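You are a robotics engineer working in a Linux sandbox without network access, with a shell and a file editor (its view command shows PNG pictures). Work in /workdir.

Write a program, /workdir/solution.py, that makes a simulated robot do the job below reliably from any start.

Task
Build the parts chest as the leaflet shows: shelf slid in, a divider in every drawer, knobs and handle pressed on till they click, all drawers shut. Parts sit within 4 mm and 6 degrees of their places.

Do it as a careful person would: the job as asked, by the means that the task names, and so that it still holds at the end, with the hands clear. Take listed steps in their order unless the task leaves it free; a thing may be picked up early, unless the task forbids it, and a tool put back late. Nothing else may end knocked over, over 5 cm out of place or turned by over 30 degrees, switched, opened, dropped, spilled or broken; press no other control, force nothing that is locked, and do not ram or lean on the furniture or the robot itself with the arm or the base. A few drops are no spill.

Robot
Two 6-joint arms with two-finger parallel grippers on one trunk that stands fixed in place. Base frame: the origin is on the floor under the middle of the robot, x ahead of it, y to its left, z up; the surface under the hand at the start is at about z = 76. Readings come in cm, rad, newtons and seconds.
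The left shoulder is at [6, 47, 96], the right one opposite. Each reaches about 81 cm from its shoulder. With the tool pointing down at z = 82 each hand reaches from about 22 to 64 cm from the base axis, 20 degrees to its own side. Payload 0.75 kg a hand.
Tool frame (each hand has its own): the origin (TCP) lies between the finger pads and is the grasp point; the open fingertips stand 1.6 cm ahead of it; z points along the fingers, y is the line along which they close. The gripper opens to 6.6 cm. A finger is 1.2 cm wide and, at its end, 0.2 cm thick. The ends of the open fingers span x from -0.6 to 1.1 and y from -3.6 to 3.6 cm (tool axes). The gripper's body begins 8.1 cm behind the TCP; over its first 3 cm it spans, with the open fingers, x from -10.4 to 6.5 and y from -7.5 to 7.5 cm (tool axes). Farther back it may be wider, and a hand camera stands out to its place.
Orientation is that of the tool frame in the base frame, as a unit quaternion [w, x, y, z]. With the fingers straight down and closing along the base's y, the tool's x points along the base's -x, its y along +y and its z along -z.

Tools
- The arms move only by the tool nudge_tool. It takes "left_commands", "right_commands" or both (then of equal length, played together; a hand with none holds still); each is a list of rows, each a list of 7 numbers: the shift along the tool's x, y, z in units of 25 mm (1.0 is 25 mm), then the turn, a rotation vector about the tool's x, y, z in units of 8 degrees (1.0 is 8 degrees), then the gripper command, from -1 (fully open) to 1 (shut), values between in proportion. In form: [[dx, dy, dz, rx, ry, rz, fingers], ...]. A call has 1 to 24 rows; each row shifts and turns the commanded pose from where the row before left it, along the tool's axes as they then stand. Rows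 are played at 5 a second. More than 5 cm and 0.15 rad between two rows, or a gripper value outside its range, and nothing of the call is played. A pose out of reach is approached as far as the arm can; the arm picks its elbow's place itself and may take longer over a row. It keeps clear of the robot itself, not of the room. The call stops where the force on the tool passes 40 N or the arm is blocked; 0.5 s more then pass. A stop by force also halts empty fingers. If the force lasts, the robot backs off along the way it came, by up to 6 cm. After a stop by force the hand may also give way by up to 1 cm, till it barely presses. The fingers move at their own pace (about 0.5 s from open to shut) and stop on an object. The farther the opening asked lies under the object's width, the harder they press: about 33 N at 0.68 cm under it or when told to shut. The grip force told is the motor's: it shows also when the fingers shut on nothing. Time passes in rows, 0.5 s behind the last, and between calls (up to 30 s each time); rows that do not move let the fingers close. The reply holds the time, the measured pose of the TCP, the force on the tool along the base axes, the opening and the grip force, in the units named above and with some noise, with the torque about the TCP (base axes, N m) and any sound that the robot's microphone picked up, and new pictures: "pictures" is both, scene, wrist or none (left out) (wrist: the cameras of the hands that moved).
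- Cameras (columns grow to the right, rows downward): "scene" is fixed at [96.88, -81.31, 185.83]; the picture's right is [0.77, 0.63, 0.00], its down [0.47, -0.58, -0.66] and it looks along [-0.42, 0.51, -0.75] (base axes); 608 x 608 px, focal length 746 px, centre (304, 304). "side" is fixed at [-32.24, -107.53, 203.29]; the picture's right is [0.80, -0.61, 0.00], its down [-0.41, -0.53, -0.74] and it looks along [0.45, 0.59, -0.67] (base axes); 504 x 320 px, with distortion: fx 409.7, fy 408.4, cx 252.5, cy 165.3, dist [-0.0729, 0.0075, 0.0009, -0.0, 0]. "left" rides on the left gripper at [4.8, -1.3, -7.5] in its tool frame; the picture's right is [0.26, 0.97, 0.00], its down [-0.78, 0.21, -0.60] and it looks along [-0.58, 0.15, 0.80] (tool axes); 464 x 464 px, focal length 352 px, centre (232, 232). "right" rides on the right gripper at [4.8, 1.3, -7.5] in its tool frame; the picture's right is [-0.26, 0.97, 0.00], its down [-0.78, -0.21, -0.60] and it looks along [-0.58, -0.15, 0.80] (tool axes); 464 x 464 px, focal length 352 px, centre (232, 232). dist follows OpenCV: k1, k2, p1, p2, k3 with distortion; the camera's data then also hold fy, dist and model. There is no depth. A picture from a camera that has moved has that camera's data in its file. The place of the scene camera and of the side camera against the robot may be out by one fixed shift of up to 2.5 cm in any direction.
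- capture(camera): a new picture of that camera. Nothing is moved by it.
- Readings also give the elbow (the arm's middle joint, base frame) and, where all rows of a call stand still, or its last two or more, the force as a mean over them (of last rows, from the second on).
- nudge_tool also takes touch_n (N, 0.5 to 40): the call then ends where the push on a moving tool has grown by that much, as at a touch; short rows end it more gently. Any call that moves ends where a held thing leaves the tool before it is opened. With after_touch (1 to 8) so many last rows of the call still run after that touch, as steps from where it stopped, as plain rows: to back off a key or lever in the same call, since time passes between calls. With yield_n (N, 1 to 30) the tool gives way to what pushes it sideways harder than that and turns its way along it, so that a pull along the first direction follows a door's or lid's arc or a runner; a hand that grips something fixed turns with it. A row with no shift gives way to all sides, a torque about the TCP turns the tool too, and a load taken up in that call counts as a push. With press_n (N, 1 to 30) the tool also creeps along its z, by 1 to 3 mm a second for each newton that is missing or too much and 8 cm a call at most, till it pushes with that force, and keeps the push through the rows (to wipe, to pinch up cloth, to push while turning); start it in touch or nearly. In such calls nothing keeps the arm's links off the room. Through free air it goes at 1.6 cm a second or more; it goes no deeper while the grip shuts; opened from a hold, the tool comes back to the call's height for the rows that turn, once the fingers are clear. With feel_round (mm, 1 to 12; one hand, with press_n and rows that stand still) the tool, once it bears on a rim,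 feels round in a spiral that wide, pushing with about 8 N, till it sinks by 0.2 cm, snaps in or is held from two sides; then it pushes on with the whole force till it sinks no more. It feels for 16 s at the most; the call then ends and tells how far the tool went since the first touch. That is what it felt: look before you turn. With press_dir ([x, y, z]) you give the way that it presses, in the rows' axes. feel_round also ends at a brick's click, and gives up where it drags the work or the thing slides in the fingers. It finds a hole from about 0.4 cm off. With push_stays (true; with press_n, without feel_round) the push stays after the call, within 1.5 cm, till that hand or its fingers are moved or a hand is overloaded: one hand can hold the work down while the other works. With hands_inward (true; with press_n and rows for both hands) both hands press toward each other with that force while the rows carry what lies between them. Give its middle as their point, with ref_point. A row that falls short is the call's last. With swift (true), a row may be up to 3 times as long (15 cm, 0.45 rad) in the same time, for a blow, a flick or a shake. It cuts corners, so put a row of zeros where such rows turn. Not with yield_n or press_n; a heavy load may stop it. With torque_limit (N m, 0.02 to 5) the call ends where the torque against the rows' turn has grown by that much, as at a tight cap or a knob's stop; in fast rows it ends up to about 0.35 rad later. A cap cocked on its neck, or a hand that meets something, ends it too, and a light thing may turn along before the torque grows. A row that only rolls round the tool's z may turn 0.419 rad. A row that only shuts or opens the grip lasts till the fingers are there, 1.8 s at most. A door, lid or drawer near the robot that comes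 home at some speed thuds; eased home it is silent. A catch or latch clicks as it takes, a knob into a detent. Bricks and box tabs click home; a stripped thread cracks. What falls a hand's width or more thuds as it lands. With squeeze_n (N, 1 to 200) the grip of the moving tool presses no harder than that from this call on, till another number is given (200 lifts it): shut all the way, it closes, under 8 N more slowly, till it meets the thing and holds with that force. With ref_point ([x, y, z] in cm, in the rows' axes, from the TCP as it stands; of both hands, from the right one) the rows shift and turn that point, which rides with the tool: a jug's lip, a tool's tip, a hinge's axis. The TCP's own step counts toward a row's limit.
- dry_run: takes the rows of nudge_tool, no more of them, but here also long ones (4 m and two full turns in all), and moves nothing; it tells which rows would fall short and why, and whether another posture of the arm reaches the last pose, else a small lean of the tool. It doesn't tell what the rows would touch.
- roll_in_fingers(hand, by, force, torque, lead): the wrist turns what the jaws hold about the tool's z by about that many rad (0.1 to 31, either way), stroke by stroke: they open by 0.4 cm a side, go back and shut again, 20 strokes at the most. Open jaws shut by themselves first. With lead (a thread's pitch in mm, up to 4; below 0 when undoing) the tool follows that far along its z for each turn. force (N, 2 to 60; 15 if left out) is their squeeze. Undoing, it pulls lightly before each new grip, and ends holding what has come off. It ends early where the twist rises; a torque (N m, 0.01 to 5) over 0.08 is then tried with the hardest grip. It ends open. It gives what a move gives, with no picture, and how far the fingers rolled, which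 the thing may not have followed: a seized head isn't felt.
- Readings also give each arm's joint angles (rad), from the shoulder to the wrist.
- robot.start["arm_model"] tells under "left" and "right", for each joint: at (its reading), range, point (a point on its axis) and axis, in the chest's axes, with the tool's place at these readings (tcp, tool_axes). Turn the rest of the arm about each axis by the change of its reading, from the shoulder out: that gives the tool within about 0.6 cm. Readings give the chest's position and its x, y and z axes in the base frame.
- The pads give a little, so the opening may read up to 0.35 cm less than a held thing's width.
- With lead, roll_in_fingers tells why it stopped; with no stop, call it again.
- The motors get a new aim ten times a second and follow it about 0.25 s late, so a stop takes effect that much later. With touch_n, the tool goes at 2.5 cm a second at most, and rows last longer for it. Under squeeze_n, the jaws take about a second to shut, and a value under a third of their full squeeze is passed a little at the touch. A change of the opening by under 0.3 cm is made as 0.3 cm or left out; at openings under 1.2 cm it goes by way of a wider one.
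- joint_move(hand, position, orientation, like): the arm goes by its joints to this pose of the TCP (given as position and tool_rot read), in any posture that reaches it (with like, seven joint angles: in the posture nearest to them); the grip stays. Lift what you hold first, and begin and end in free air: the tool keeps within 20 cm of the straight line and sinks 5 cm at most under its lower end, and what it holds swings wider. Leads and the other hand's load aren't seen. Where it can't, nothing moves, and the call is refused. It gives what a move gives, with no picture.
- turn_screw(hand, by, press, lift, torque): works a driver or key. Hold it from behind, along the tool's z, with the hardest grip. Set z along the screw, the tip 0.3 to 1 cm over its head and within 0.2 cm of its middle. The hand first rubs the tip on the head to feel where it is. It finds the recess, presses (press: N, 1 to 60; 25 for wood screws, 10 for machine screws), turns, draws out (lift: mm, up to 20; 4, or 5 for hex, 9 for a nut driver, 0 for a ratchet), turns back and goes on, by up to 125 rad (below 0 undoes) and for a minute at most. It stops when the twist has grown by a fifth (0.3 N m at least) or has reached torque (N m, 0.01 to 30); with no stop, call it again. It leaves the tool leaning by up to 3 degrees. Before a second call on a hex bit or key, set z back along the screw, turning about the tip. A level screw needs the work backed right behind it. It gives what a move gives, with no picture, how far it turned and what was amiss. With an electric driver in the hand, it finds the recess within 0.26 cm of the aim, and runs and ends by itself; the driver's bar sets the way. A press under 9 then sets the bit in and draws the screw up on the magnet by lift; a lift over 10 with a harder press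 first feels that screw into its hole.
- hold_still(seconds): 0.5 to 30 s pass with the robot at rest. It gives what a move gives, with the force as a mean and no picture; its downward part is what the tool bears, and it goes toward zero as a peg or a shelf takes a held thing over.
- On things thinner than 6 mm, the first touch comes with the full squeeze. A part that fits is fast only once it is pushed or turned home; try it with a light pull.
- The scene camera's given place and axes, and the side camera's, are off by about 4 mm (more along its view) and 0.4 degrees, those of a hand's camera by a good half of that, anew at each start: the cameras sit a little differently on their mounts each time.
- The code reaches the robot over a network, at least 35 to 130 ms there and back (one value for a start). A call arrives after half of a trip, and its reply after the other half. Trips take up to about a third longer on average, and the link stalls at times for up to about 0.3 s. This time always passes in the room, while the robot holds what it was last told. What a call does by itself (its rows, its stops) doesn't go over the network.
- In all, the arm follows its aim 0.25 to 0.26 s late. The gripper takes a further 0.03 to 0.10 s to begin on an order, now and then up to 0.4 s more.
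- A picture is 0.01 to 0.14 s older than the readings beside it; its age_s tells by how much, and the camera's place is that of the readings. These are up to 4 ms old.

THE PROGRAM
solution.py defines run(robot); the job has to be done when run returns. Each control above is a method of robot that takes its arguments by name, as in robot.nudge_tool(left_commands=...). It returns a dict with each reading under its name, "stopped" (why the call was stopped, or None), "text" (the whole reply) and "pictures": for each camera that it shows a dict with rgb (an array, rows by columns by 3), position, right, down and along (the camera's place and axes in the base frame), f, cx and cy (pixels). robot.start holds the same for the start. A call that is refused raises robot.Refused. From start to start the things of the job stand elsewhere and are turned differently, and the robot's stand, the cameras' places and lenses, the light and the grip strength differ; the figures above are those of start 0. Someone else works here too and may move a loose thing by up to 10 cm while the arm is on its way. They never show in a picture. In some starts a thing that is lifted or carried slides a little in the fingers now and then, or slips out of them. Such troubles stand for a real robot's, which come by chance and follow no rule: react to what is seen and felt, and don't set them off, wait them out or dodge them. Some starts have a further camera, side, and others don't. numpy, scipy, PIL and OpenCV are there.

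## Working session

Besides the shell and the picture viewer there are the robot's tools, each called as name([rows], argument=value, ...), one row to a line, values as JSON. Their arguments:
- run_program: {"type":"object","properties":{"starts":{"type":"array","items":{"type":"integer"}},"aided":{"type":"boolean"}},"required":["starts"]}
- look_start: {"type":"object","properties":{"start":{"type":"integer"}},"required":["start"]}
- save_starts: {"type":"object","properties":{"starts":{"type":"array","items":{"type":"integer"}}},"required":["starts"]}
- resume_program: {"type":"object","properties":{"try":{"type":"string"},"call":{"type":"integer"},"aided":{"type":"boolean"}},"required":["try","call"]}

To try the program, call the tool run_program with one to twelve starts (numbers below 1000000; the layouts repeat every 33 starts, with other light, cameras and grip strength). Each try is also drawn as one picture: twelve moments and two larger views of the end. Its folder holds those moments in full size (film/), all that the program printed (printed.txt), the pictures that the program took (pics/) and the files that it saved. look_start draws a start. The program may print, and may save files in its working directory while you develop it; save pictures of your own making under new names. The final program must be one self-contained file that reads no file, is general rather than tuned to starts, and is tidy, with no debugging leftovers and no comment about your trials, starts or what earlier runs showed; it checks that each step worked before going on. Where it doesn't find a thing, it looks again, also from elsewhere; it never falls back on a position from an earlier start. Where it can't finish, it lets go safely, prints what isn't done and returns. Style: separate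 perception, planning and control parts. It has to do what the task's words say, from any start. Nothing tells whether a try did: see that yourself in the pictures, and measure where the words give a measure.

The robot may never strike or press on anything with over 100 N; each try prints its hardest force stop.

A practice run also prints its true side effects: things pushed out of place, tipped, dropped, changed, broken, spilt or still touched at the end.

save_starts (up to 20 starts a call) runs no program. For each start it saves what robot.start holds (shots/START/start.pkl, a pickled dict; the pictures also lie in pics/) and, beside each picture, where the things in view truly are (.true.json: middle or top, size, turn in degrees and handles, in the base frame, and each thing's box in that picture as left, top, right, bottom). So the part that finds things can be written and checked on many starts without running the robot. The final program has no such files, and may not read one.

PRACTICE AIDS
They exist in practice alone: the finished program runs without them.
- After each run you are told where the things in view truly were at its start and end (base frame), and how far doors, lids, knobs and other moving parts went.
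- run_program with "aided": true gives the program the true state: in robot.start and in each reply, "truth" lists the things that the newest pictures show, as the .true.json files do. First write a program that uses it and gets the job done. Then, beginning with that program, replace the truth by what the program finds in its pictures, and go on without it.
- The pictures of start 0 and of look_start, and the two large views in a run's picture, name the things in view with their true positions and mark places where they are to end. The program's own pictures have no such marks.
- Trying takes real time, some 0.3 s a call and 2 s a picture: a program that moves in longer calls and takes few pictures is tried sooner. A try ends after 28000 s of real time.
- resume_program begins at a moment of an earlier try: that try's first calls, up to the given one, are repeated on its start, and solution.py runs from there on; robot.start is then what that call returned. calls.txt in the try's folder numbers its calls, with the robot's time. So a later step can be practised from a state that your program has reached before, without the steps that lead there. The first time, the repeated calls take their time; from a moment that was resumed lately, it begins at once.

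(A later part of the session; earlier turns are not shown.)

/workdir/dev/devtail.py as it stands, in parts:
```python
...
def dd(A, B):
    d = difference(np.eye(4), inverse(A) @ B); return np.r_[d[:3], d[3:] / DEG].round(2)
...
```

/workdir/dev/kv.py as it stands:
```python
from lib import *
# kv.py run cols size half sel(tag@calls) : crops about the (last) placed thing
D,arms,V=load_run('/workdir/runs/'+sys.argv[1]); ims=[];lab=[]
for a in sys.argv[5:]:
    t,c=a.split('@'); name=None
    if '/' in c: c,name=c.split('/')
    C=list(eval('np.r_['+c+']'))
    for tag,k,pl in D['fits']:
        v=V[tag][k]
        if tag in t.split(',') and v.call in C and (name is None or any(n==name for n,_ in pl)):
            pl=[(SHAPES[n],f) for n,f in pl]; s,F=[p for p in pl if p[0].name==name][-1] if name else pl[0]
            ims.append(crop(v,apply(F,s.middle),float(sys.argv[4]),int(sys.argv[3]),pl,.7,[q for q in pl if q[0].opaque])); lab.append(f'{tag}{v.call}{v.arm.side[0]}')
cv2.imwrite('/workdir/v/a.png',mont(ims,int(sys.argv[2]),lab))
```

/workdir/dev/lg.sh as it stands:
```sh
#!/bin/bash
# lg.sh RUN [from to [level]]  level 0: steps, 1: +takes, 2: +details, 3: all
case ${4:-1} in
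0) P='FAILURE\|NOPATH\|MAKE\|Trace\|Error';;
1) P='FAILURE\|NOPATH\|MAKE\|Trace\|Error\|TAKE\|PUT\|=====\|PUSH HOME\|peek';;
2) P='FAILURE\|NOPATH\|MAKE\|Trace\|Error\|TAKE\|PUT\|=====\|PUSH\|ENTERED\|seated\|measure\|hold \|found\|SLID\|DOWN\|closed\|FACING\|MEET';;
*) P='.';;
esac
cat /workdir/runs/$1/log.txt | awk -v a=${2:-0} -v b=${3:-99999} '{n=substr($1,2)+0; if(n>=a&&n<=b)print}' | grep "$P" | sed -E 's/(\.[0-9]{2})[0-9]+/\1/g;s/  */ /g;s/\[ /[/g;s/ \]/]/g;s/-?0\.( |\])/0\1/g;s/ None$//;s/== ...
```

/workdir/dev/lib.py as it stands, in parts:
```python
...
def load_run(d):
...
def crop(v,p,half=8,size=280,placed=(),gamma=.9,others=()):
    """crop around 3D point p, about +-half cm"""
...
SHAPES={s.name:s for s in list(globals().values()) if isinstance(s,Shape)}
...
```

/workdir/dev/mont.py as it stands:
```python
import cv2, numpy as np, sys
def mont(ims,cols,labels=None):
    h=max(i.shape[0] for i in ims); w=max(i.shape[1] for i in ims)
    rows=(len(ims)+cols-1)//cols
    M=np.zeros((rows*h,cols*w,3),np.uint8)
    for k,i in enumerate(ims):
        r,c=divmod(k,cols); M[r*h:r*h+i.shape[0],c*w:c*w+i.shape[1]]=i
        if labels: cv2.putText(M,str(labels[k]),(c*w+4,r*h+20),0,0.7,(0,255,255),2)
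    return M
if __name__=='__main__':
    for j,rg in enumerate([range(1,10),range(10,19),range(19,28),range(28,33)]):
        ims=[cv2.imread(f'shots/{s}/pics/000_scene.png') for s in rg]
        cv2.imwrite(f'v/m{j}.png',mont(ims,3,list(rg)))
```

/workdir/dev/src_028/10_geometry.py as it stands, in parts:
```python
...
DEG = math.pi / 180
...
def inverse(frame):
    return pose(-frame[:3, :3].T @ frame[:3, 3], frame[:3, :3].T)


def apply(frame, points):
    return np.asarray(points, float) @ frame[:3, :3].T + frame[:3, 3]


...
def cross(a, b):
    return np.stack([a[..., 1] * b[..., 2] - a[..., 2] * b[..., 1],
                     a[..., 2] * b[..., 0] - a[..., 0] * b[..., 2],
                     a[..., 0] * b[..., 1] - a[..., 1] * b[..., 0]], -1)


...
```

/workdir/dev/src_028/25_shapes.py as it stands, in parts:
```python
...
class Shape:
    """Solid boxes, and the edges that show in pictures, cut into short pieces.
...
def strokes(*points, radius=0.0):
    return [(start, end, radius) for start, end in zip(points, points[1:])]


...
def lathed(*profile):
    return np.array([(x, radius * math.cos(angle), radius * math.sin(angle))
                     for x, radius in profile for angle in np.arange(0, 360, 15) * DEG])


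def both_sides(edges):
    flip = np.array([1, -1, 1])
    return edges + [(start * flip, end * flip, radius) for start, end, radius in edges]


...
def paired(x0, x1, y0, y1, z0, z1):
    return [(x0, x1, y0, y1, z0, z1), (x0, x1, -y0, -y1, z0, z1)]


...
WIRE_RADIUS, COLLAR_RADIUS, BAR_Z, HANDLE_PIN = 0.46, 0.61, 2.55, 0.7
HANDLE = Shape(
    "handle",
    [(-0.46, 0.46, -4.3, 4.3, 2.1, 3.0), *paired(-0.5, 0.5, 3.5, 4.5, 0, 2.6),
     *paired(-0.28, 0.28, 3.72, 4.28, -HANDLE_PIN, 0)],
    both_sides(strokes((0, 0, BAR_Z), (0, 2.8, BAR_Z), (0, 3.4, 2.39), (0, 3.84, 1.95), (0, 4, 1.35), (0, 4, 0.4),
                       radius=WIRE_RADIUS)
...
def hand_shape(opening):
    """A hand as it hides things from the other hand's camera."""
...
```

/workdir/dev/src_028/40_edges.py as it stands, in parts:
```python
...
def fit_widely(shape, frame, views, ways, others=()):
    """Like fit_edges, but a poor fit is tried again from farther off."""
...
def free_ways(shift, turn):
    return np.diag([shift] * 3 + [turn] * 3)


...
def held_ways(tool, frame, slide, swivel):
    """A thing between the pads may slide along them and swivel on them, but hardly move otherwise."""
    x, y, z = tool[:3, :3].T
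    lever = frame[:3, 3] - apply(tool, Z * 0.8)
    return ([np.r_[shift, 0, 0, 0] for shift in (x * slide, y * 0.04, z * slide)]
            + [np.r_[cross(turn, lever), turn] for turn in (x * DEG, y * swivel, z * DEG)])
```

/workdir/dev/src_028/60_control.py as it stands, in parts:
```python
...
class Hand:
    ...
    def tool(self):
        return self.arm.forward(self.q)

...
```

```bash
cd /workdir/dev; cat lib.py | head -60; cat src/30* | sed -n 1,75p
```

```text
import os
os.environ.setdefault('OPENBLAS_NUM_THREADS','1')
import glob,pickle,time,sys,json
for _f in sorted(glob.glob('/workdir/dev/src/*.py')): exec(compile(open(_f).read(),_f,'exec'))
from mont import mont
np.set_printoptions(precision=2,suppress=True,linewidth=200)
def start_of(s): return pickle.load(open(f'/workdir/shots/{s%33}/start.pkl','rb'))
def log_views(d,arms):
    V=[]
    for l in pickle.load(open(d+'/log.pkl','rb')):
        c=l['side']; rep=l['rep']
        if c in rep['pictures']: V.append(View(rep['pictures'][c],arms[c],arms[c].motor_angles(rep),rep[c+'_opening']))
    return V
class Lazy(View):
    def __init__(s,d,e,arms):
        s.d,s.at,s.call=d,e['at'],e['call']; s.focal=e['f']; s.centre=np.array([231.5,231.5]); s.arm,s.motors,s.opening=arms[e['side']],e['motors'],e['opening']; s.update()
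    def rgb(s):
        f=open(s.d+'/shots.bin','rb'); f.seek(s.at[0]); return cv2.imdecode(np.frombuffer(f.read(s.at[1]),np.uint8),1)
def load_run(d):
    D=pickle.load(open(d+'/dump.pkl','rb')); s=int(d.rstrip('/').split('start')[-1])
    arms={k:Arm(k,start_of(s)) for k in SIDES}
    for k in arms: arms[k].set_calibration(D['cal'][k])
    V={}
    for tag,L in D['saved'].items():
        V[tag]=[]
        for e in L:
            if 'at' in e:
                V[tag].append(Lazy(d,e,arms)); continue
            rgb=cv2.imdecode(e['png'],1); pic=dict(rgb=rgb,f=e['f'],cx=rgb.shape[1]/2,cy=rgb.shape[0]/2)
            if e['side']: v=View(pic,arms[e['side']],e['motors'],e['opening'])
            else:
                C=e['camera']; v=View(dict(pic,right=C[:3,0],down=C[:3,1],along=C[:3,2],position=C[:3,3]))
            v.call=e['call']; V[tag].append(v)
    for k,a in arms.items():
        if 'white' in D: a.bench_colour=D['white'][k]
        elif 'tour' in V: a.bench_colour=bench_colour([v for v in V['tour'] if v.arm is a])
    return D,arms,V
def bgr(v,scale=1,gamma=1):
    im=(255*(v.rgb[...,::-1]/255.)**gamma).astype(np.uint8)
    return cv2.resize(im,None,fx=scale,fy=scale,interpolation=cv2.INTER_CUBIC) if scale!=1 else im.copy()
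def flip(im): return cv2.rotate(im,cv2.ROTATE_180)
def rect(v,o,u,w,ur,wr,ppc=60,gamma=1,grid=True,gain=1):
    """picture of the plane o+a*u+b*w; a to the right, b upward"""
    o,u,w=map(lambda a:np.array(a,float),(o,u,w))
    a=np.arange(ur[0],ur[1],1/ppc); b=np.arange(wr[1],wr[0],-1/ppc)
    P=o+a[None,:,None]*u+b[:,None,None]*w
    px,_=v.project(P)
    im=cv2.remap(np.clip(bgr(v,1,gamma)*float(gain),0,255).astype(np.uint8),px[...,0].astype(np.float32),px[...,1].astype(np.float32),cv2.INTER_CUBIC)
    if grid:
        for x in np.arange(np.ceil(ur[0]),ur[1]):
            for y in np.arange(np.ceil(wr[0]),wr[1]):
                c=(int(round((x-ur[0])*ppc)),int(round((wr[1]-y)*ppc)))
                cv2.drawMarker(im,c,(255,255,0) if x and y else (0,0,255),cv2.MARKER_CROSS,7,1)
    return im
def draw(v,placed,scale=2,gamma=.8,im=None,mask=False,others=()):
    im=bgr(v,scale,gamma) if im is None else im
    if mask:
        for c in cv2.findContours(cv2.resize(v.clear,None,fx=scale,fy=scale,interpolation=0),cv2.RETR_LIST,cv2.CHAIN_APPROX_SIMPLE)[0]: cv2.polylines(im,[c],True,(255,0,255),1)
    for sh,F in placed:
# ---------------------------------------------------------------------------
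# Perception: pictures and self-calibration
# ---------------------------------------------------------------------------


STUFFS = ("bench", "steel", "wood", "red", "green", "glare")


class View:
    """One picture of a hand's camera; its place and colours follow that arm's calibration."""

    def __init__(self, picture, arm, motors, opening):
        self.rgb = picture["rgb"]
        self.focal = picture["f"]
        self.centre = np.array([picture["cx"], picture["cy"]]) - 0.5
        self.arm, self.motors, self.opening = arm, motors, opening
        self.update()

    def update(self):
        self.tool = self.arm.forward(self.motors + self.arm.offsets)
        self.camera = self.tool @ self.arm.mount

    def tones(self):
        """Lightness, warmth and greenness on a log scale, in which a change counts alike in light and shade."""
        balanced = cv2.transform(self.rgb.astype(np.float32), np.c_[np.diag(1 / self.arm.bench_colour), [16] * 3])
        logs = cv2.log(cv2.GaussianBlur(balanced, (0, 0), 0.7))
        return cv2.transform(logs, np.array([[1 / 3, 1 / 3, 1 / 3], [1.5, 0, -1.5], [-1, 2, -1]]))

    def stuffs(self):
        """For each stuff, how much each pixel looks like it, from 0 to 255."""
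        light, warm, green = cv2.split(cv2.blur(self.tones, (3, 3)))
        leafy = ramp(green, 0.09, 0.17) * ramp(warm, 0.1, -0.05)
        layers = (ramp(np.abs(warm), 0.17, 0.1) * ramp(np.abs(green), 0.07, 0.04) * ramp(light, 3.7, 4.1),
                  ramp(warm, -0.1, -0.3) * (1 - leafy), ramp(warm, 0.2, 0.4) * ramp(green, -0.12, -0.02),
                  ramp(green, -0.15, -0.35), leafy, ramp(cv2.blur(self.rgb, (3, 3)).max(2), 238.0, 250.0))
        return {name: (255 * layer).astype(np.uint8) for name, layer in zip(STUFFS, layers)}

    def clear(self):
        """The pixels that the hand's own fingers leave free."""
        mask = np.ones(self.rgb.shape[:2], np.uint8)
        for side, index in itertools.product((1, -1), range(len(FINGER) - 1)):
            corners = np.vstack([finger_corners(FINGER[index + k], self.opening, side) for k in (0, 1)])
            pixels, depths = self.project(apply(self.tool, corners))
            hull = cv2.convexHull(np.clip(pixels[depths > 0.2], -9000, 9000).astype(np.int32))
            cv2.fillConvexPoly(mask, hull, 0)
        return cv2.erode(mask, np.ones((9, 9), np.uint8), borderValue=0)

    def sample(self, image, points):
        cells = np.clip(self.project(points)[0] + 0.5, 0, np.array(image.shape[1::-1]) - 1).astype(int)
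        return image[cells[..., 1], cells[..., 0]]

    def frames(self, points):
        pixels, depths = self.project(points)
        return (depths > 1) & np.all((pixels > 4) & (pixels < np.array(self.rgb.shape[1::-1]) - 5), axis=-1)

    def shows(self, points):
        return self.frames(points) & (self.sample(self.clear, points) > 0)

    def shows_in_hand(self, points):
        """Which points lie between the fingers with neither finger before them."""
        local, eye = apply(inverse(self.tool), points), self.arm.mount[:3, 3]
        x, y, z = (local + np.linspace(0.01, 0.6, 25)[:, None, None] * (eye - local)).T
        low, high, inner, _ = (np.interp(-z, -FINGER[:, 0], column) for column in FINGER.T[1:])
        blocked = (z < 1.7) & (x > low - 0.1) & (x < high + 0.1) & (np.abs(y) > self.opening / 2 + inner - 0.02)
        between = (np.abs(local[:, 1]) < self.opening / 2 + 0.3) & (np.abs(local[:, 2]) < 5)
        return self.frames(points) & between & ~blocked.any(1)

    def project(self, points):
        """Pixels and depths of points in the base frame."""
        local = (np.asarray(points, float) - self.camera[:3, 3]) @ self.camera[:3, :3]
        depth = local[..., 2]
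        return local[..., :2] / np.maximum(depth, 1e-3)[..., None] * self.focal + self.centre, depth
```

```bash
cd /workdir/dev; cat > t_hs.py <<'E'
"""collects handle sightings: (run, call, own view, watcher view, frames)"""
from lib import *
def sightings(runs):
    for d in sorted(sum([glob.glob(f'/workdir/runs/{r}') for r in runs],[])):
        D,arms,V=load_run(d); by={}
        for tag,k,pl in D['fits']:
            if tag in 'ow' and pl[-1][0]=='handle' and pl[0][0]=='case':
                v=V[tag][k]; by.setdefault(v.call,{})[tag]=(v,[(SHAPES[n],f) for n,f in pl])
        yield d.split('/')[-1][:3]+'_'+d.split('start')[-1],[(c,e) for c,e in sorted(by.items()) if len(e)==2]
if __name__=='__main__':
    ims=[];lab=[]
    for name,S in sightings(sys.argv[2:]):
        if len(S)<3: continue
        c,e=S[int(sys.argv[1])]; v,pl=e['w']
        ims.append(crop(v,apply(pl[-1][1],Z*.8),5.5,330,[pl[0],pl[-1]],.7,[pl[0],(hand_shape(.9),pl[-1][1]@inverse(e['o'][1][-1][1])@e['o'][0].tool)])); lab.append(f'{name} {c}')
    cv2.imwrite('/workdir/v/a.png',mont(ims,4,lab))
E
python3 t_hs.py 2 '028_*'; sed -n 60,80p lib.py
```

```text
    for sh,F in placed:
        P,S=seen_pieces(sh,F,v,Solids([(sh,F)]*sh.opaque+list(others)))
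        for a,b in zip(v.project(P-S*.3)[0],v.project(P+S*.3)[0]):
            cv2.line(im,tuple(((a+.5)*scale*16-8).astype(int).tolist()),tuple(((b+.5)*scale*16-8).astype(int).tolist()),(0,255,255),1,cv2.LINE_AA,4)
    return im
def desc(F): return np.r_[F[:3,3],yaw_of(F)/DEG,np.degrees(np.arccos(np.clip(F[2,2],-1,1)))]
def crop(v,p,half=8,size=280,placed=(),gamma=.9,others=()):
    """crop around 3D point p, about +-half cm"""
    c,d=v.project(np.array(p,float)); r=half*v.focal/d; k=size/(2*r)
    M=np.array([[k,0,size/2-k*c[0]],[0,k,size/2-k*c[1]]])
    im=cv2.warpAffine(bgr(v,1,gamma),M,(size,size),flags=cv2.INTER_CUBIC)
    for sh,F in placed:
        P,S=seen_pieces(sh,F,v,Solids([(sh,F)]*sh.opaque+list(others)))
        for a,b in zip(v.project(P-S*.25)[0],v.project(P+S*.25)[0]):
            cv2.line(im,tuple(((a*k+M[:,2])*16).astype(int).tolist()),tuple(((b*k+M[:,2])*16).astype(int).tolist()),(0,255,255),1,cv2.LINE_AA,4)
    return flip(im)
SHAPES={s.name:s for s in list(globals().values()) if isinstance(s,Shape)}
def things_of(d): return [(SHAPES[n],F) for n,F in pickle.load(open(d+'/things.pkl','rb'))]
def yaw_of(frame): return math.atan2(frame[1, 0], frame[0, 0])
def wrap(angle): return (angle + math.pi) % (2 * math.pi) - math.pi
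def dd(A,B):
```

View /workdir/v/a.png

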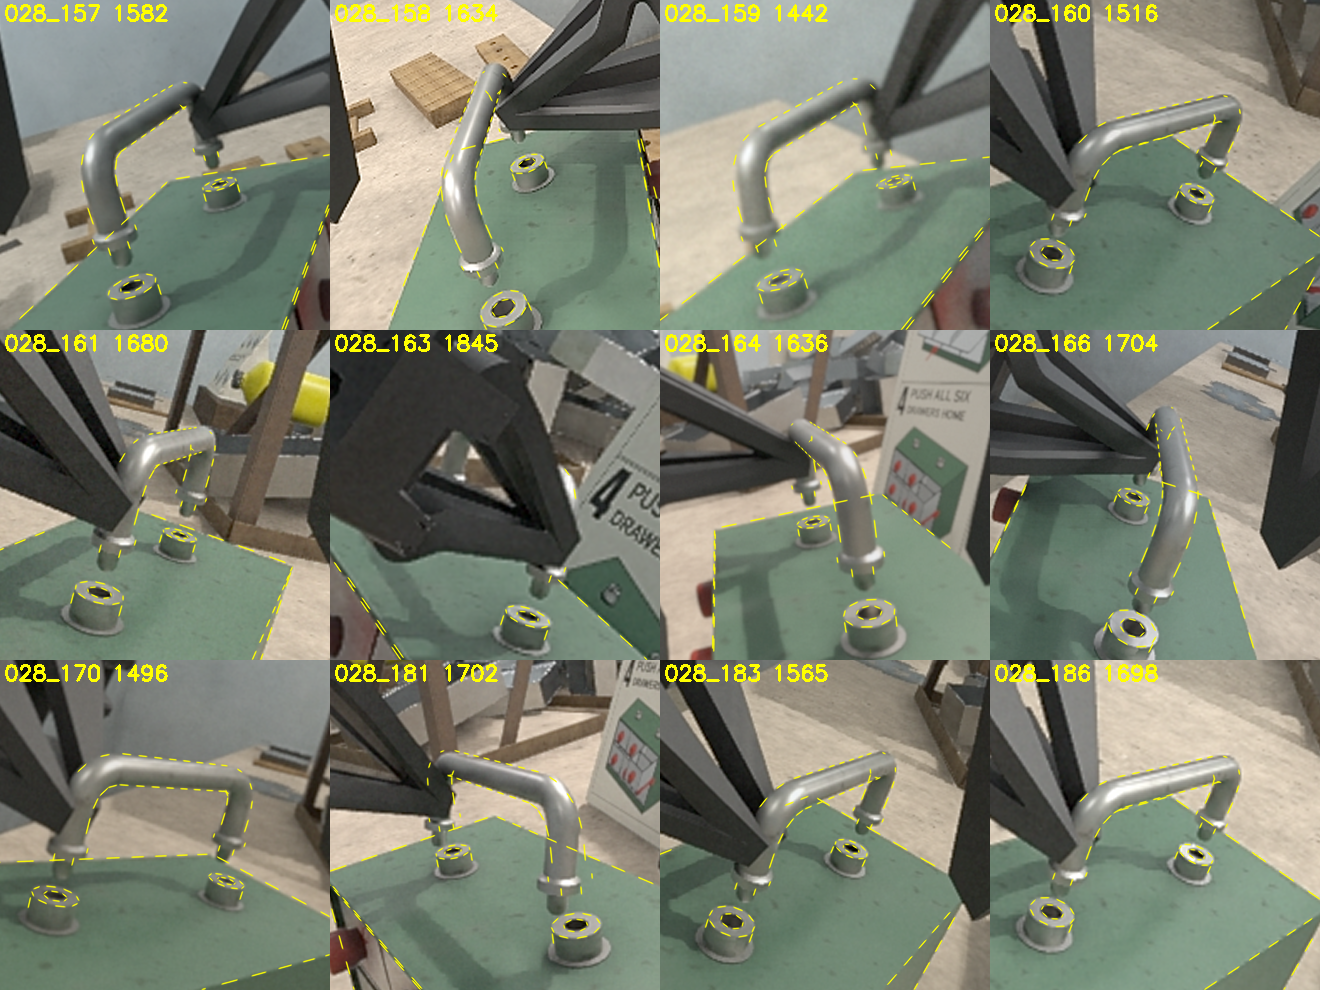

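```bash
cd /workdir/dev; W=130 ./lg.sh 028_start181 1690 1710 3 | grep -v "sighting case" | head -24;  W=130 ./lg.sh 028_start159 1436 1452 3 | grep -v "sighting case" | head -30; python3 kv.py 028_start159 3 440 5.5 w@1442,1450,1452/handle o@1442,1450,1452/handle
```

```text
1691 hold handle [-2.1 -0.04 0.92 -0.36 15.87 0.24] 0.76 6 2
1697 WATCH [-8.01 -17.14 20.21]
1699 sighting handle left [-0.03 -0.06 0 -0.17 0.04 -0.72] 0.64 6
1699 sighting handle right [-1.69 0.57 -0.47 0.11 1.7 1.15] 0.79 35
1699 trust [0.23 0.01 0.17 0.96] 37.8
1699 SIGHT handle lead [-1.66 0.33 2.82] rot [1.72 0.55 -1.13] ERR
1700 sighting handle left [0.11 -0.01 -0.05 -0.23 -0.07 0.24] 0.53 8
1700 sighting handle right [-0.17 0.03 -0.04 -1.5 1.45 1.66] 0.71 35
1700 trust [0.54 0.05 0.72 0.93] 9.8
1700 SIGHT handle lead [-1.91 0.16 2.84] rot [1.06 1.11 -0.26] ERR
1701 steer [-0.01 0.01 -0.03]
1702 sighting handle left [-0.02 -0.05 0.06 -0.59 -0.12 -0.43] 0.0 0
1702 sighting handle right [-0.08 0.03 -0.12 -0.89 2.66 0.93] 0.77 35
1702 trust [0.03 0.89 0.96] 3.7
1702 SIGHT handle lead [-0.07 -0.02 1.38] rot [-0.37 1.82 0.47] ERR
1705 steer [-0.03 -0.05 -0.04]
1707 sighting handle left [-0.12 0.02 0.03 0.26 0.05 -0.11] 0.52 7
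1707 sighting handle right [-0.24 0.18 -0.15 -0.29 10 0.43] 0.84 34
1707 trust [1. 0.06 0.42 0.97] 6.3
1707 SIGHT handle lead [-0.14 -0.13 0.99] rot [-0.57 2.55 0.12] ERR
1707 ENTERED -0.29 of 0.5 [-0.14 -0.13]
1708 FEEL ['the left tool went since the first touch: [0.06, 0.28, -0.58]', 'stopped in row 2 (left hand): it sank and bears again
1709 sighting handle left [-0.01 0.03 0.22 -0.35 -0.91 0.42] 0.35 6
1709 sighting handle right [-0.59 0.05 0.28 3.12 0.88 -1.43] 0.63 30
1436 WATCH [-14. 20.04 19.95]
1438 sighting handle left [-0.01 -0.03 -0.04 -0.11 -4.08 -1.27] 0.81 37
1438 sighting handle right [0 0 0 0 0 0] 0.0 0
1438 trust [0.82 0.96 0.96] 5.1
1438 SIGHT handle lead [0.08 -0.05 3.33] rot [-0.61 -1.81 -1.2] ERR
1439 sighting handle left [0.03 -0.04 0.02 0.22 -3.42 -0.77] 0.8 36
1439 sighting handle right [0.04 0.03 0.08 0.36 -0.37 0.16] 0.0 0
1439 trust [0.91 0.99 0.99] 1.1
1439 SIGHT handle lead [0.07 -0.07 3.32] rot [-0.6 -3.37 -1.67] ERR
1441 steer [0.01 0.01 -0.09]
1442 sighting handle left [0.1 0.01 -0.04 0.32 -3.02 0.28] 0.78 36
1442 sighting handle right [0.05 0.05 0.21 0.74 -0.98 0.25] 0.0 0
1442 trust [0.94 0.98 0.98] 1.1
1442 SIGHT handle lead [0.11 0.04 1.41] rot [0.04 -0.99 0.22] ERR
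1448 steer [0.01 0.01 0.11]
1450 sighting handle left [-0.02 -0.03 0.06 0.06 -2.55 -0.66] 0.78 35
1450 sighting handle right [0.02 0.07 0.1 0.84 -0.34 0.46] 0.43 6
1450 trust [0.91 0.92 0.75] 3.3
1450 SIGHT handle lead [0.02 0.06 0.88] rot [0.54 -1.26 -0.13] ERR
1450 ENTERED -0.18 of 0.5 [0.02 0.06]
1451 FEEL ['the right tool went since the first touch: [-0.41, 0.22, -0.77]', 'stopped in row 2 (right hand): it sank and bears ag
1452 sighting handle left [-0.72 -0.17 -0.27 -0.64 -1.19 0.45] 0.55 30
1452 sighting handle right [0 0 0 0 0 0] 0.0 0
1452 trust [0.8 0.96 0.84] 19.9
1452 SIGHT handle lead [-1.17 -0.09 -0.16] rot [0.23 -1.24 3.04] ERR
1452 ENTERED 0.86 of 0.5 [-1.17 -0.09]
```

View /workdir/v/a.png

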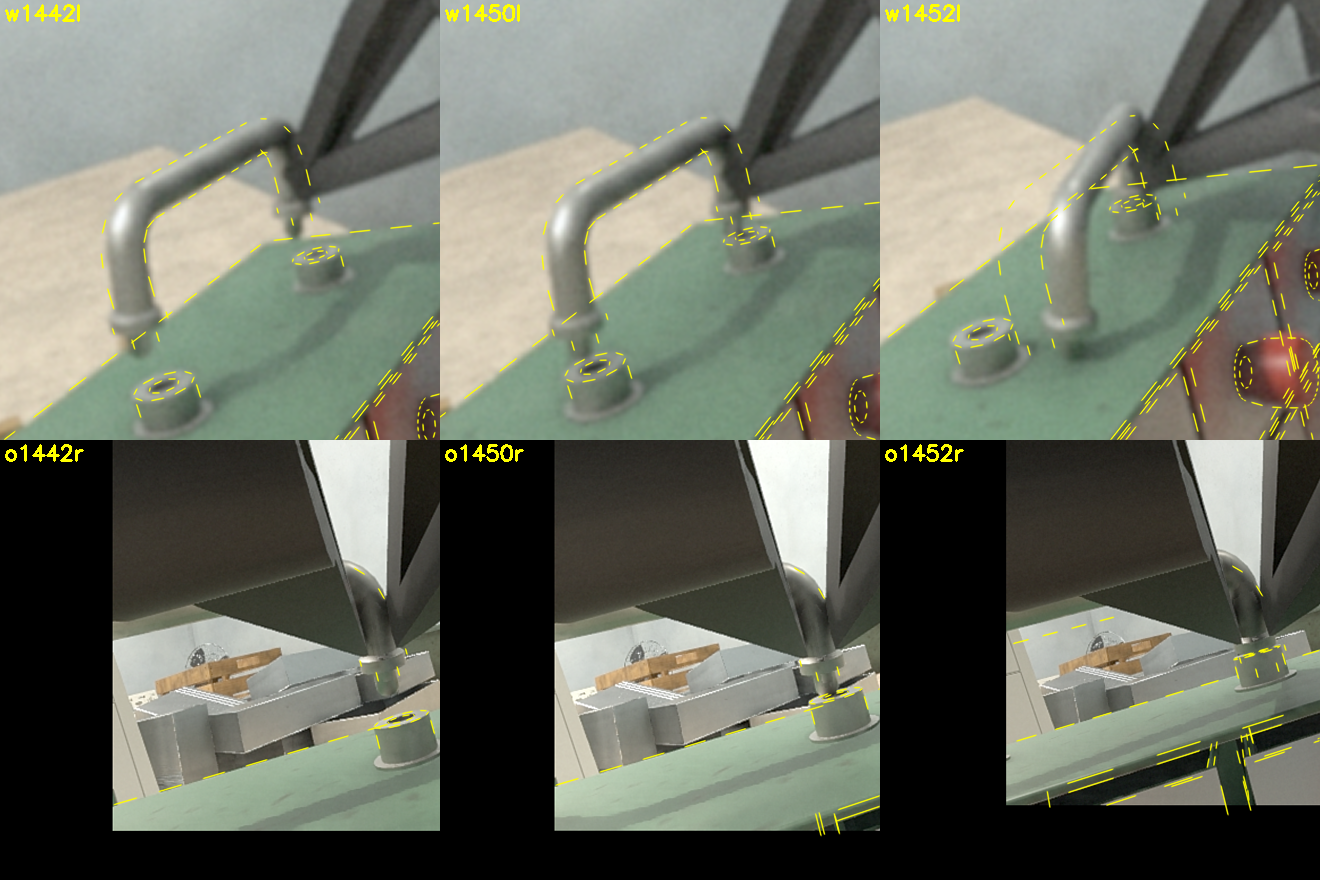

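```bash
cd /workdir/dev; cat > /tmp/t.py <<'E'
from t_hs import *
ims=[];lab=[]
for name,S in sightings(['028_start157','028_start158','028_start164','028_start166']):
    c,e=S[2]; v,pl=e['w']; F=pl[-1][1]
    y=min((-4,4),key=lambda y:np.linalg.norm(apply(F,Y*y)-v.camera[:3,3]))
    ims.append(crop(v,apply(F,Y*y+Z*.3),1.8,330,[pl[-1]],.8)); lab.append(f'{name} {c}')
    v,pl=e['o']; F=pl[-1][1]; y=min((-4,4),key=lambda y:np.linalg.norm(apply(F,Y*y)-v.tool[:3,3]))
    ims.append(crop(v,apply(F,Y*y-Z*.3),1.8,330,[pl[-1]],.8)); lab.append(f'{name} {c}')
cv2.imwrite('/workdir/v/a.png',mont(ims[::2]+ims[1::2],4,lab[::2]+lab[1::2]))
E
PYTHONPATH=. python3 /tmp/t.py
```

```text
Traceback (most recent call last):
  File "/tmp/t.py", line 1, in <module>
    from t_hs import *
  File "/workdir/dev/t_hs.py", line 2, in <module>
    from lib import *
  File "/workdir/dev/lib.py", line 4, in <module>
    for _f in sorted(glob.glob('/workdir/dev/src/*.py')): exec(compile(open(_f).read(),_f,'exec'))
                                                          ~~~~^^^^^^^^^^^^^^^^^^^^^^^^^^^^^^^^^^^^
  File "/workdir/dev/src/00_head.py", line 10, in <module>
    import cv2
ModuleNotFoundError: No module named 'cv2'
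```

View /workdir/v/a.png

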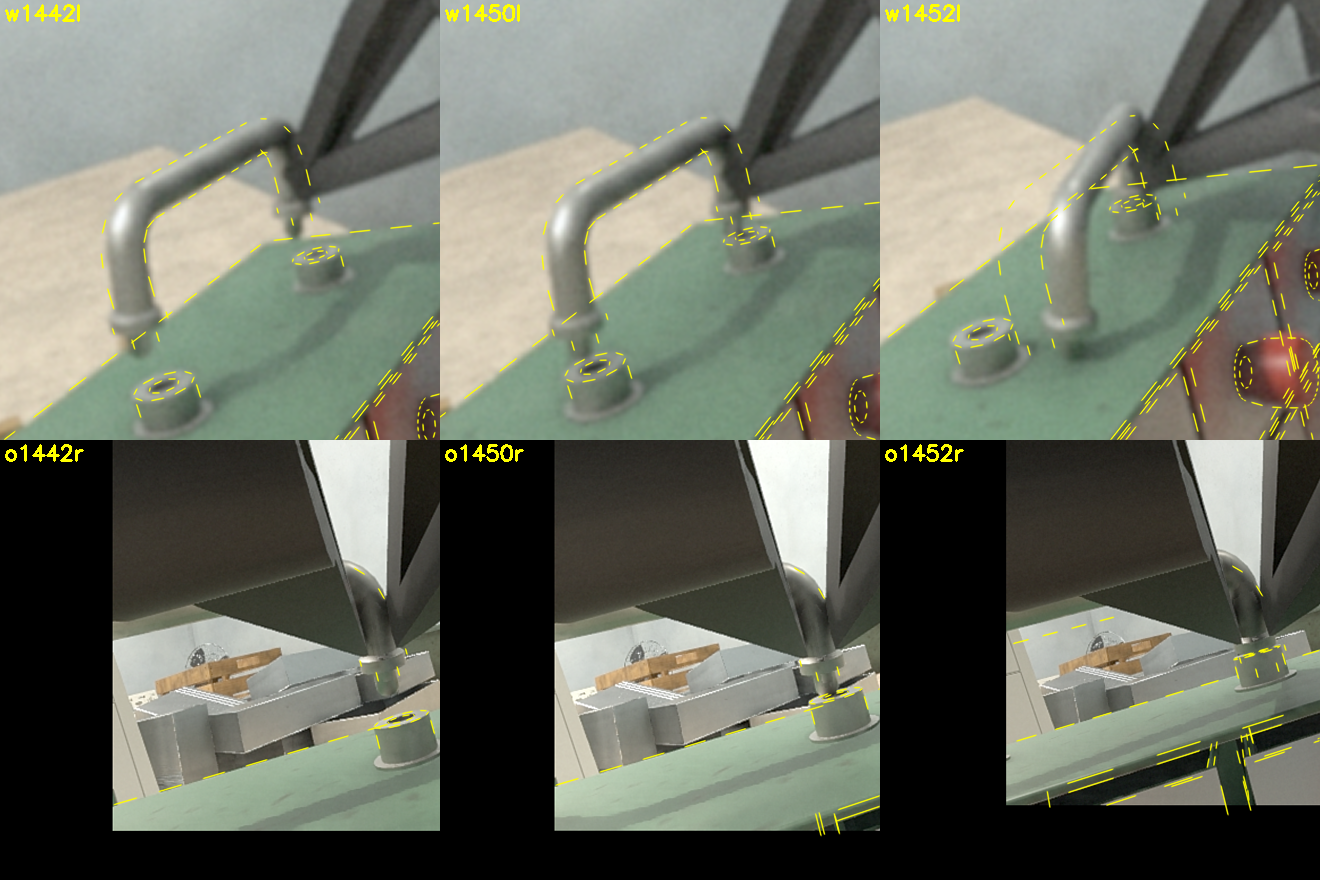

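```bash
cd /workdir/dev; cp /tmp/t.py t.py; python3 t.py
```

```text
(no output)
```

View /workdir/v/a.png

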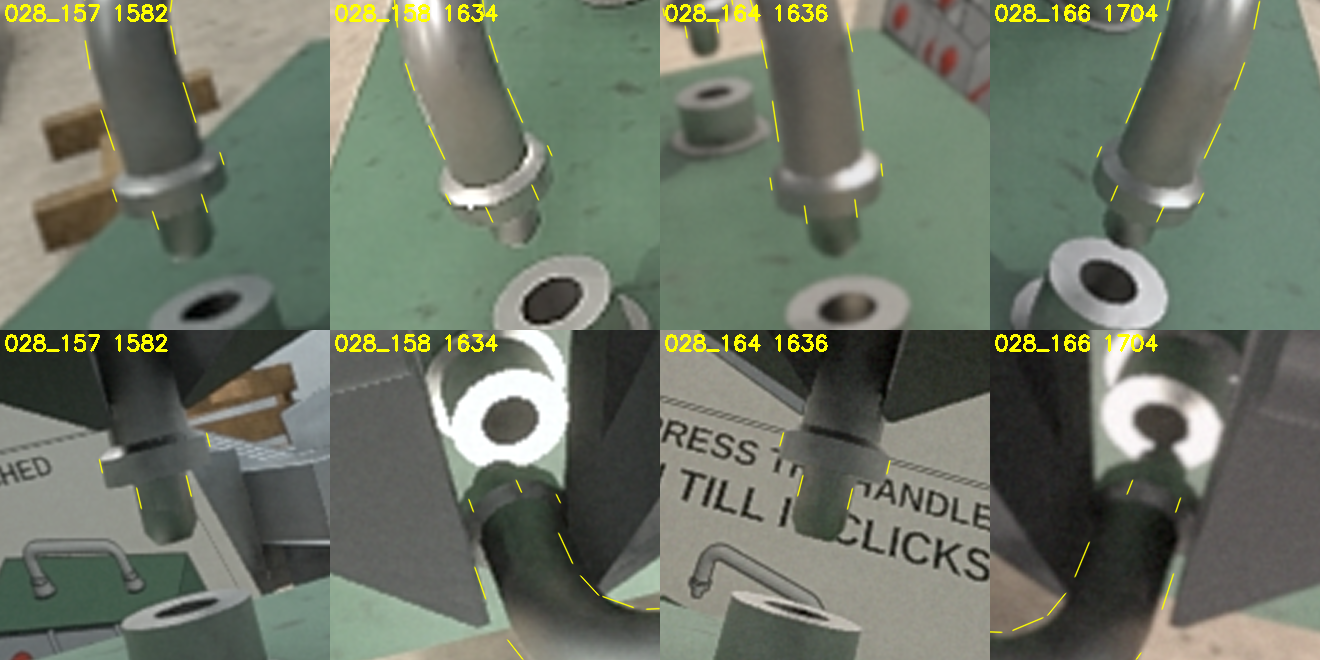

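```bash
cd /workdir/dev; cat > t_hw.py <<'E'
from t_hs import *
def upright(y,*profile): return lathed(*profile)[:,[1,2,0]]+Y*y
H2=copy.copy(HANDLE)
base=Shape("handle",[(-0.3,0.3,-3.2,3.2,2.25,2.85),*paired(-0.34,0.34,3.66,4.34,0.3,1.7)],
    both_sides(strokes((0, 0, BAR_Z), (0, 2.8, BAR_Z), (0, 3.4, 2.39), (0, 3.84, 1.95), (0, 4, 1.35), (0, 4, 0.4), radius=WIRE_RADIUS)),piece=0.5,
    lumps=[l for y in (-4,4) for l in (upright(y,(0,0.6),(0.2,0.6),(0.3,0.5)),upright(y,(-0.02,0.28),(-0.3,0.28),(-0.56,0.28),(-0.72,0.17)))])
def ways_of(tool,F,k=1):
    g=apply(F,Y*min((-4,4),key=lambda y:np.linalg.norm(apply(F,Y*y)-tool[:3,3])))
    w=held_ways(tool,F,0.2*k,5*DEG*k); t=F[:3,2]*4*DEG*k
    return np.vstack([w,np.r_[cross(t,F[:3,3]-g),t],free_ways(.1,.3*DEG)])
if __name__=='__main__':
  ims=[];lab=[]
  for name,S in sightings(sys.argv[2:]):
    if len(S)<3: continue
    c,e=S[int(sys.argv[1])]; v,pl=e['w']; F=pl[-1][1]; tool=F@inverse(e['o'][1][-1][1])@e['o'][0].tool
    others=[pl[0],(hand_shape(.9),tool)]; w=np.linalg.qr(ways_of(tool,F),mode='r')
    A=fit_widely(HANDLE,F,[v],w,others); B=fit_widely(base,F,[v],w,others)
    C=pl[0][1]; pins=lambda G:np.round(apply(inverse(C)@G,[(0,-4,-.7),(0,4,-.7)])[:,0],2)
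    print(name,c,'x',pins(F),pins(A[0]),round(A[1],2),A[2],pins(B[0]),round(B[1],2),B[2],dd(F,B[0])[3:].round(0))
    ims.append(crop(v,apply(F,Z*.8),4.5,330,[(base,B[0])],.7,others)); lab.append(f'{name} {c}')
  cv2.imwrite('/workdir/v/a.png',mont(ims,4,lab))
E
python3 t_hw.py 2 '028_*'
```

```text
028_157 1582 x [0.04 0.06] [0.03 0.09] 0.84 34 [ 0.02 -0.01] 0.81 69 [-0.  2.  0.]
028_158 1634 x [0.04 0.12] [0.01 0.2 ] 0.81 34 [0.03 0.2 ] 0.88 64 [-1. -1. -1.]
028_159 1442 x [0.12 0.09] [0.39 0.26] 0.77 37 [0.42 0.28] 0.76 67 [ 1. -7.  1.]
028_160 1516 x [-0.06 -0.01] [-0.16 -0.06] 0.88 37 [-0.35 -0.24] 0.94 67 [ 1.  6. -0.]
028_161 1680 x [-0.03 -0.01] [-0.03 -0.01] 0.84 37 [0.02 0.03] 0.85 70 [ 1. -0.  0.]
028_163 1845 x [-0.01  0.06] [-0.01  0.06] 0.0 0 [0.05 0.16] 0.87 10 [-0.  0. -0.]
028_164 1636 x [-0.02 -0.02] [-0.   -0.03] 0.78 36 [-0.02 -0.02] 0.81 79 [-0. -0.  0.]
028_166 1704 x [0.05 0.03] [0.07 0.02] 0.85 36 [ 0.05 -0.01] 0.92 69 [-0.  1.  0.]
028_170 1496 x [-0.06 -0.43] [-0.1  -0.61] 0.88 37 [ 0.04 -0.46] 0.89 72 [ 0. -0.  1.]
028_181 1702 x [-0.04 -0.11] [-0.54 -0.63] 0.84 38 [-0.65 -0.6 ] 0.83 73 [-1. 14. -1.]
028_183 1565 x [0.13 0.14] [0.13 0.13] 0.97 37 [0.07 0.08] 0.93 72 [-0. -0.  0.]
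028_186 1698 x [0.04 0.05] [-0.01  0.02] 0.89 37 [-0.12 -0.13] 0.97 65 [-0.  4.  0.]
```

View /workdir/v/a.png

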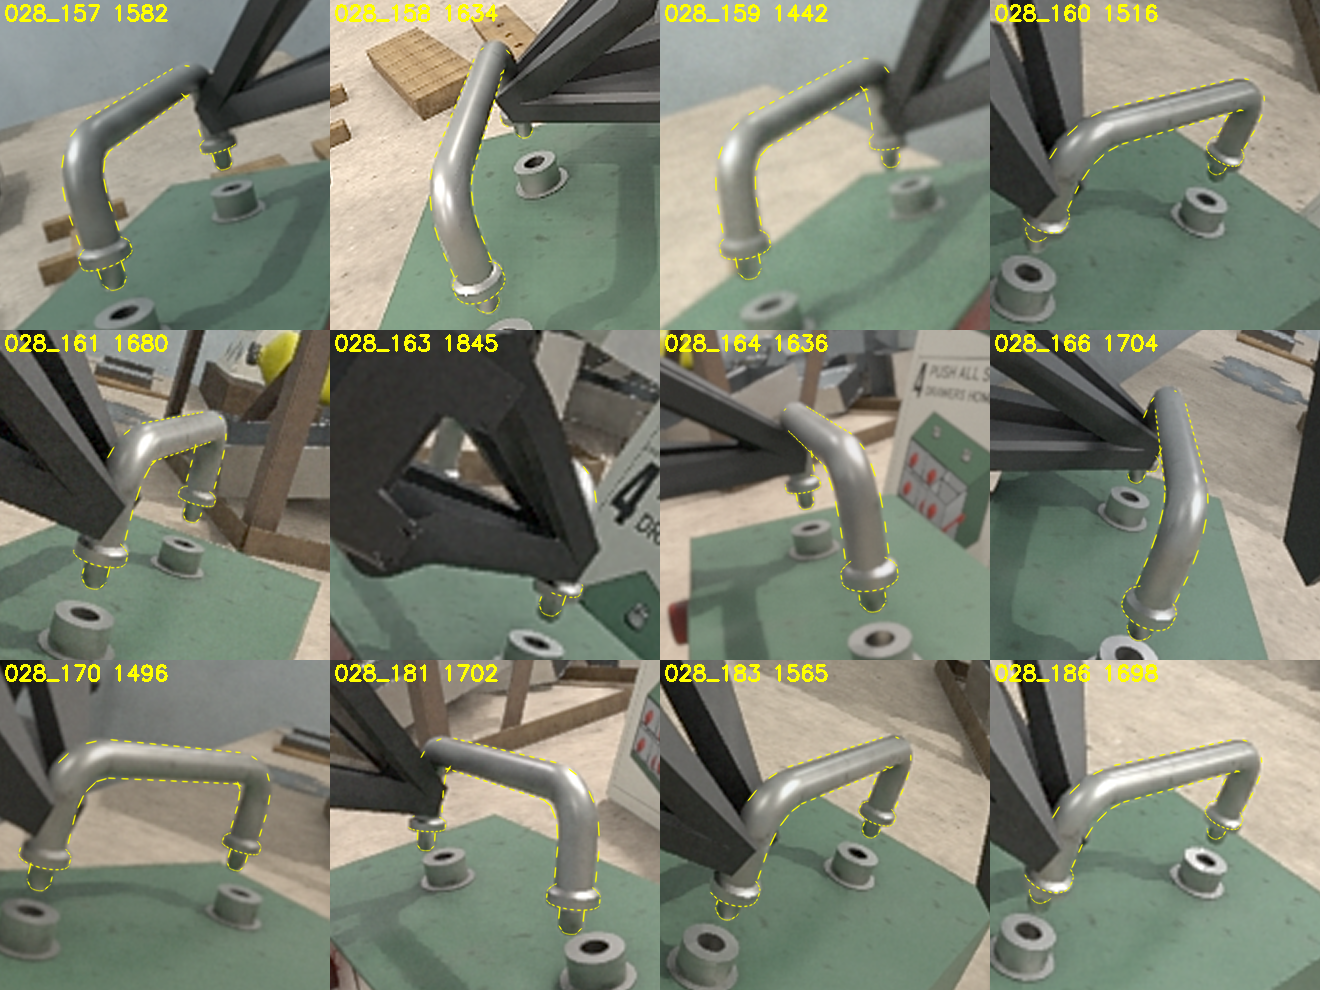

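```bash
cd /workdir/dev; sed -n 1,75p src/47*; grep -n "held_ways\|\.look\b" src/* | cut -c1-170; grep -h "seated handle" ../runs/02[78]*/log.txt | sed -E 's/.*\] //' | awk '{printf "%s/%s ",$1,$2}'
```

```text
# ---------------------------------------------------------------------------
# Perception: keeping stock of what stands where
# ---------------------------------------------------------------------------

STOCK = {LEAFLET: 1, CASE: 1, LONG_STRIP: 1, RACK: 1, SHORT_STRIP: 1,
         DIVIDER: 6, DRAWER: 6, SHELF: 1, REST: 1, KNOB: 6, HANDLE: 1}
PARTS = (CASE, SHELF, DIVIDER, KNOB, DRAWER, HANDLE)
UPRIGHT = math.cos(3 * DEG)


class Thing:
    """A loose thing or a part of one. The frames of its fitted parts are told in its own.

    A shelf is shaken if its case has been carried since it was first home.
    """

    def __init__(self, shape):
        self.shape, self.frame, self.fitted = shape, np.eye(4), []
        self.seat, self.home, self.shaken, self.setbacks = None, False, False, 0

    def placed(self, frame=None):
        frame = self.frame if frame is None else frame
        return [(self.shape, frame)] + [entry for part in self.fitted for entry in part.placed(frame @ part.frame)]

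    @property
    def look(self):
        """The shape that it shows. Drawers have too much play in their bays to serve as marks of the case."""
        whole = self.shape
        for part in self.fitted:
            whole = whole.joined(part.look, part.frame[:3, 3], part.home and part.shape not in (DRAWER, HANDLE))
        return whole

    def parts(self, shape):
        return [part for part in self.fitted if part.shape is shape]

    @property
    def askew(self):
        return self.shape is DRAWER and bool(self.frame[2, 2] < UPRIGHT)

    @property
    def radius(self):
        return float(np.linalg.norm(self.shape.high[:2]))

    @property
    def underside(self):
        return np.vstack([apply(seat, shape.underside) for shape, seat in self.placed(np.eye(4))
                          if shape is self.shape or shape is KNOB])


class World:
    """The things on the bench and in the hands, and those that have gone from their last known places.

    Shunned are the frames to which no path has been found in the present step.
    """

    def __init__(self):
        self.things, self.lost, self.shunned = [], [], []
        self.edge, self.clutter, self.blind = None, np.zeros((0, 2)), np.zeros((0, 2))

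    def all(self, shape):
        return [thing for thing in self.things if thing.shape is shape]

    def placed(self, *without):
        return [entry for thing in self.things if thing not in without for entry in thing.placed()]

    def lacking(self, shape):
        entries = self.placed() + [entry for thing in self.lost for entry in thing.placed()[1:]]
        return STOCK[shape] - sum(entry[0] is shape for entry in entries)

    def lose(self, thing):
        if thing in self.things:
            self.things.remove(thing)
            self.lost.append(thing)

    def regain(self, thing):
src/40_edges.py:196:def held_ways(tool, frame, slide, swivel):
src/47_stock.py:30:            whole = whole.joined(part.look, part.frame[:3, 3], part.home and part.shape not in (DRAWER, HANDLE))
src/47_stock.py:99:        frame, support, count = finder.fit(thing.look, thing.frame, level_ways(0.2, 2 * DEG))
src/48_closeup.py:10:    frame, support, count = fit_widely(thing.look, thing.frame, [view], ways, others)
src/48_closeup.py:41:    ways = held_ways(view.tool, frame, 0.2, 3 * DEG)
src/48_closeup.py:42:    fits = [fit_widely(thing.look, frame, [view], ways, others)]
src/48_closeup.py:44:        far = [fit_edges(thing.look, start, [view], ways, others) for start in slid_frames(thing, frame, view.tool)]
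src/48_closeup.py:47:        fits = [(fitted, support - max(0.0, stray_edges(thing.look, fitted, view) - 0.1), count) for fitted, support, count in fits]
src/48_closeup.py:60:    fitted, support, count = fit_widely(part.look, frame @ part.frame, [view], ways, others)
src/60_control.py:159:        return self.rig.look(self)[0]
src/70_skills.py:167:            view = None if last else hand.look()
src/70_skills.py:185:        self.check_hold(hand, hand.look())
src/75_docking.py:56:        views = self.worker.rig.look(*[hand, other][:1 + self.watched])
src/75_docking.py:59:        slides = held_ways(hand.tool, part.frame, 0.15, 2 * DEG)
src/75_docking.py:60:        moves = (held_ways(other.tool, target.frame, 0.15, 2 * DEG) if other.held is target
src/75_docking.py:68:                pair = [(part.look, part.frame, part_ways), (target.look, self.anchor, anchor_ways)]
src/75_docking.py:70:                pair = [(part.look, target.frame @ inverse(self.anchor) @ part.frame,
src/75_docking.py:71:                         np.vstack([slides, none, -apart])), (target.look, target.frame, target_ways)]
0.87/39 0.8/40 0.82/40 0.91/40 0.85/40 0.82/40 0.89/36 0.81/31 0.55/33 0.55/35 0.6/35 0.57/35 0.54/35 0.57/35 0.51/35 0.43/30 0.46/36 0.89/22 0.75/40 0.86/40 0.82/40 0.91/40 
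```

```bash
cd /workdir/dev; grep -n "class Thing" -A62 src/45*; cat sub.py
```

```text
import glob
def sub(f,a,b,n=1):
    f=glob.glob(f'/workdir/dev/src/{f}*')[0] if f.isdigit() else '/workdir/dev/'+f
    s=open(f).read(); assert a in s,(f,a); open(f,'w').write(s.replace(a,b,n))
```

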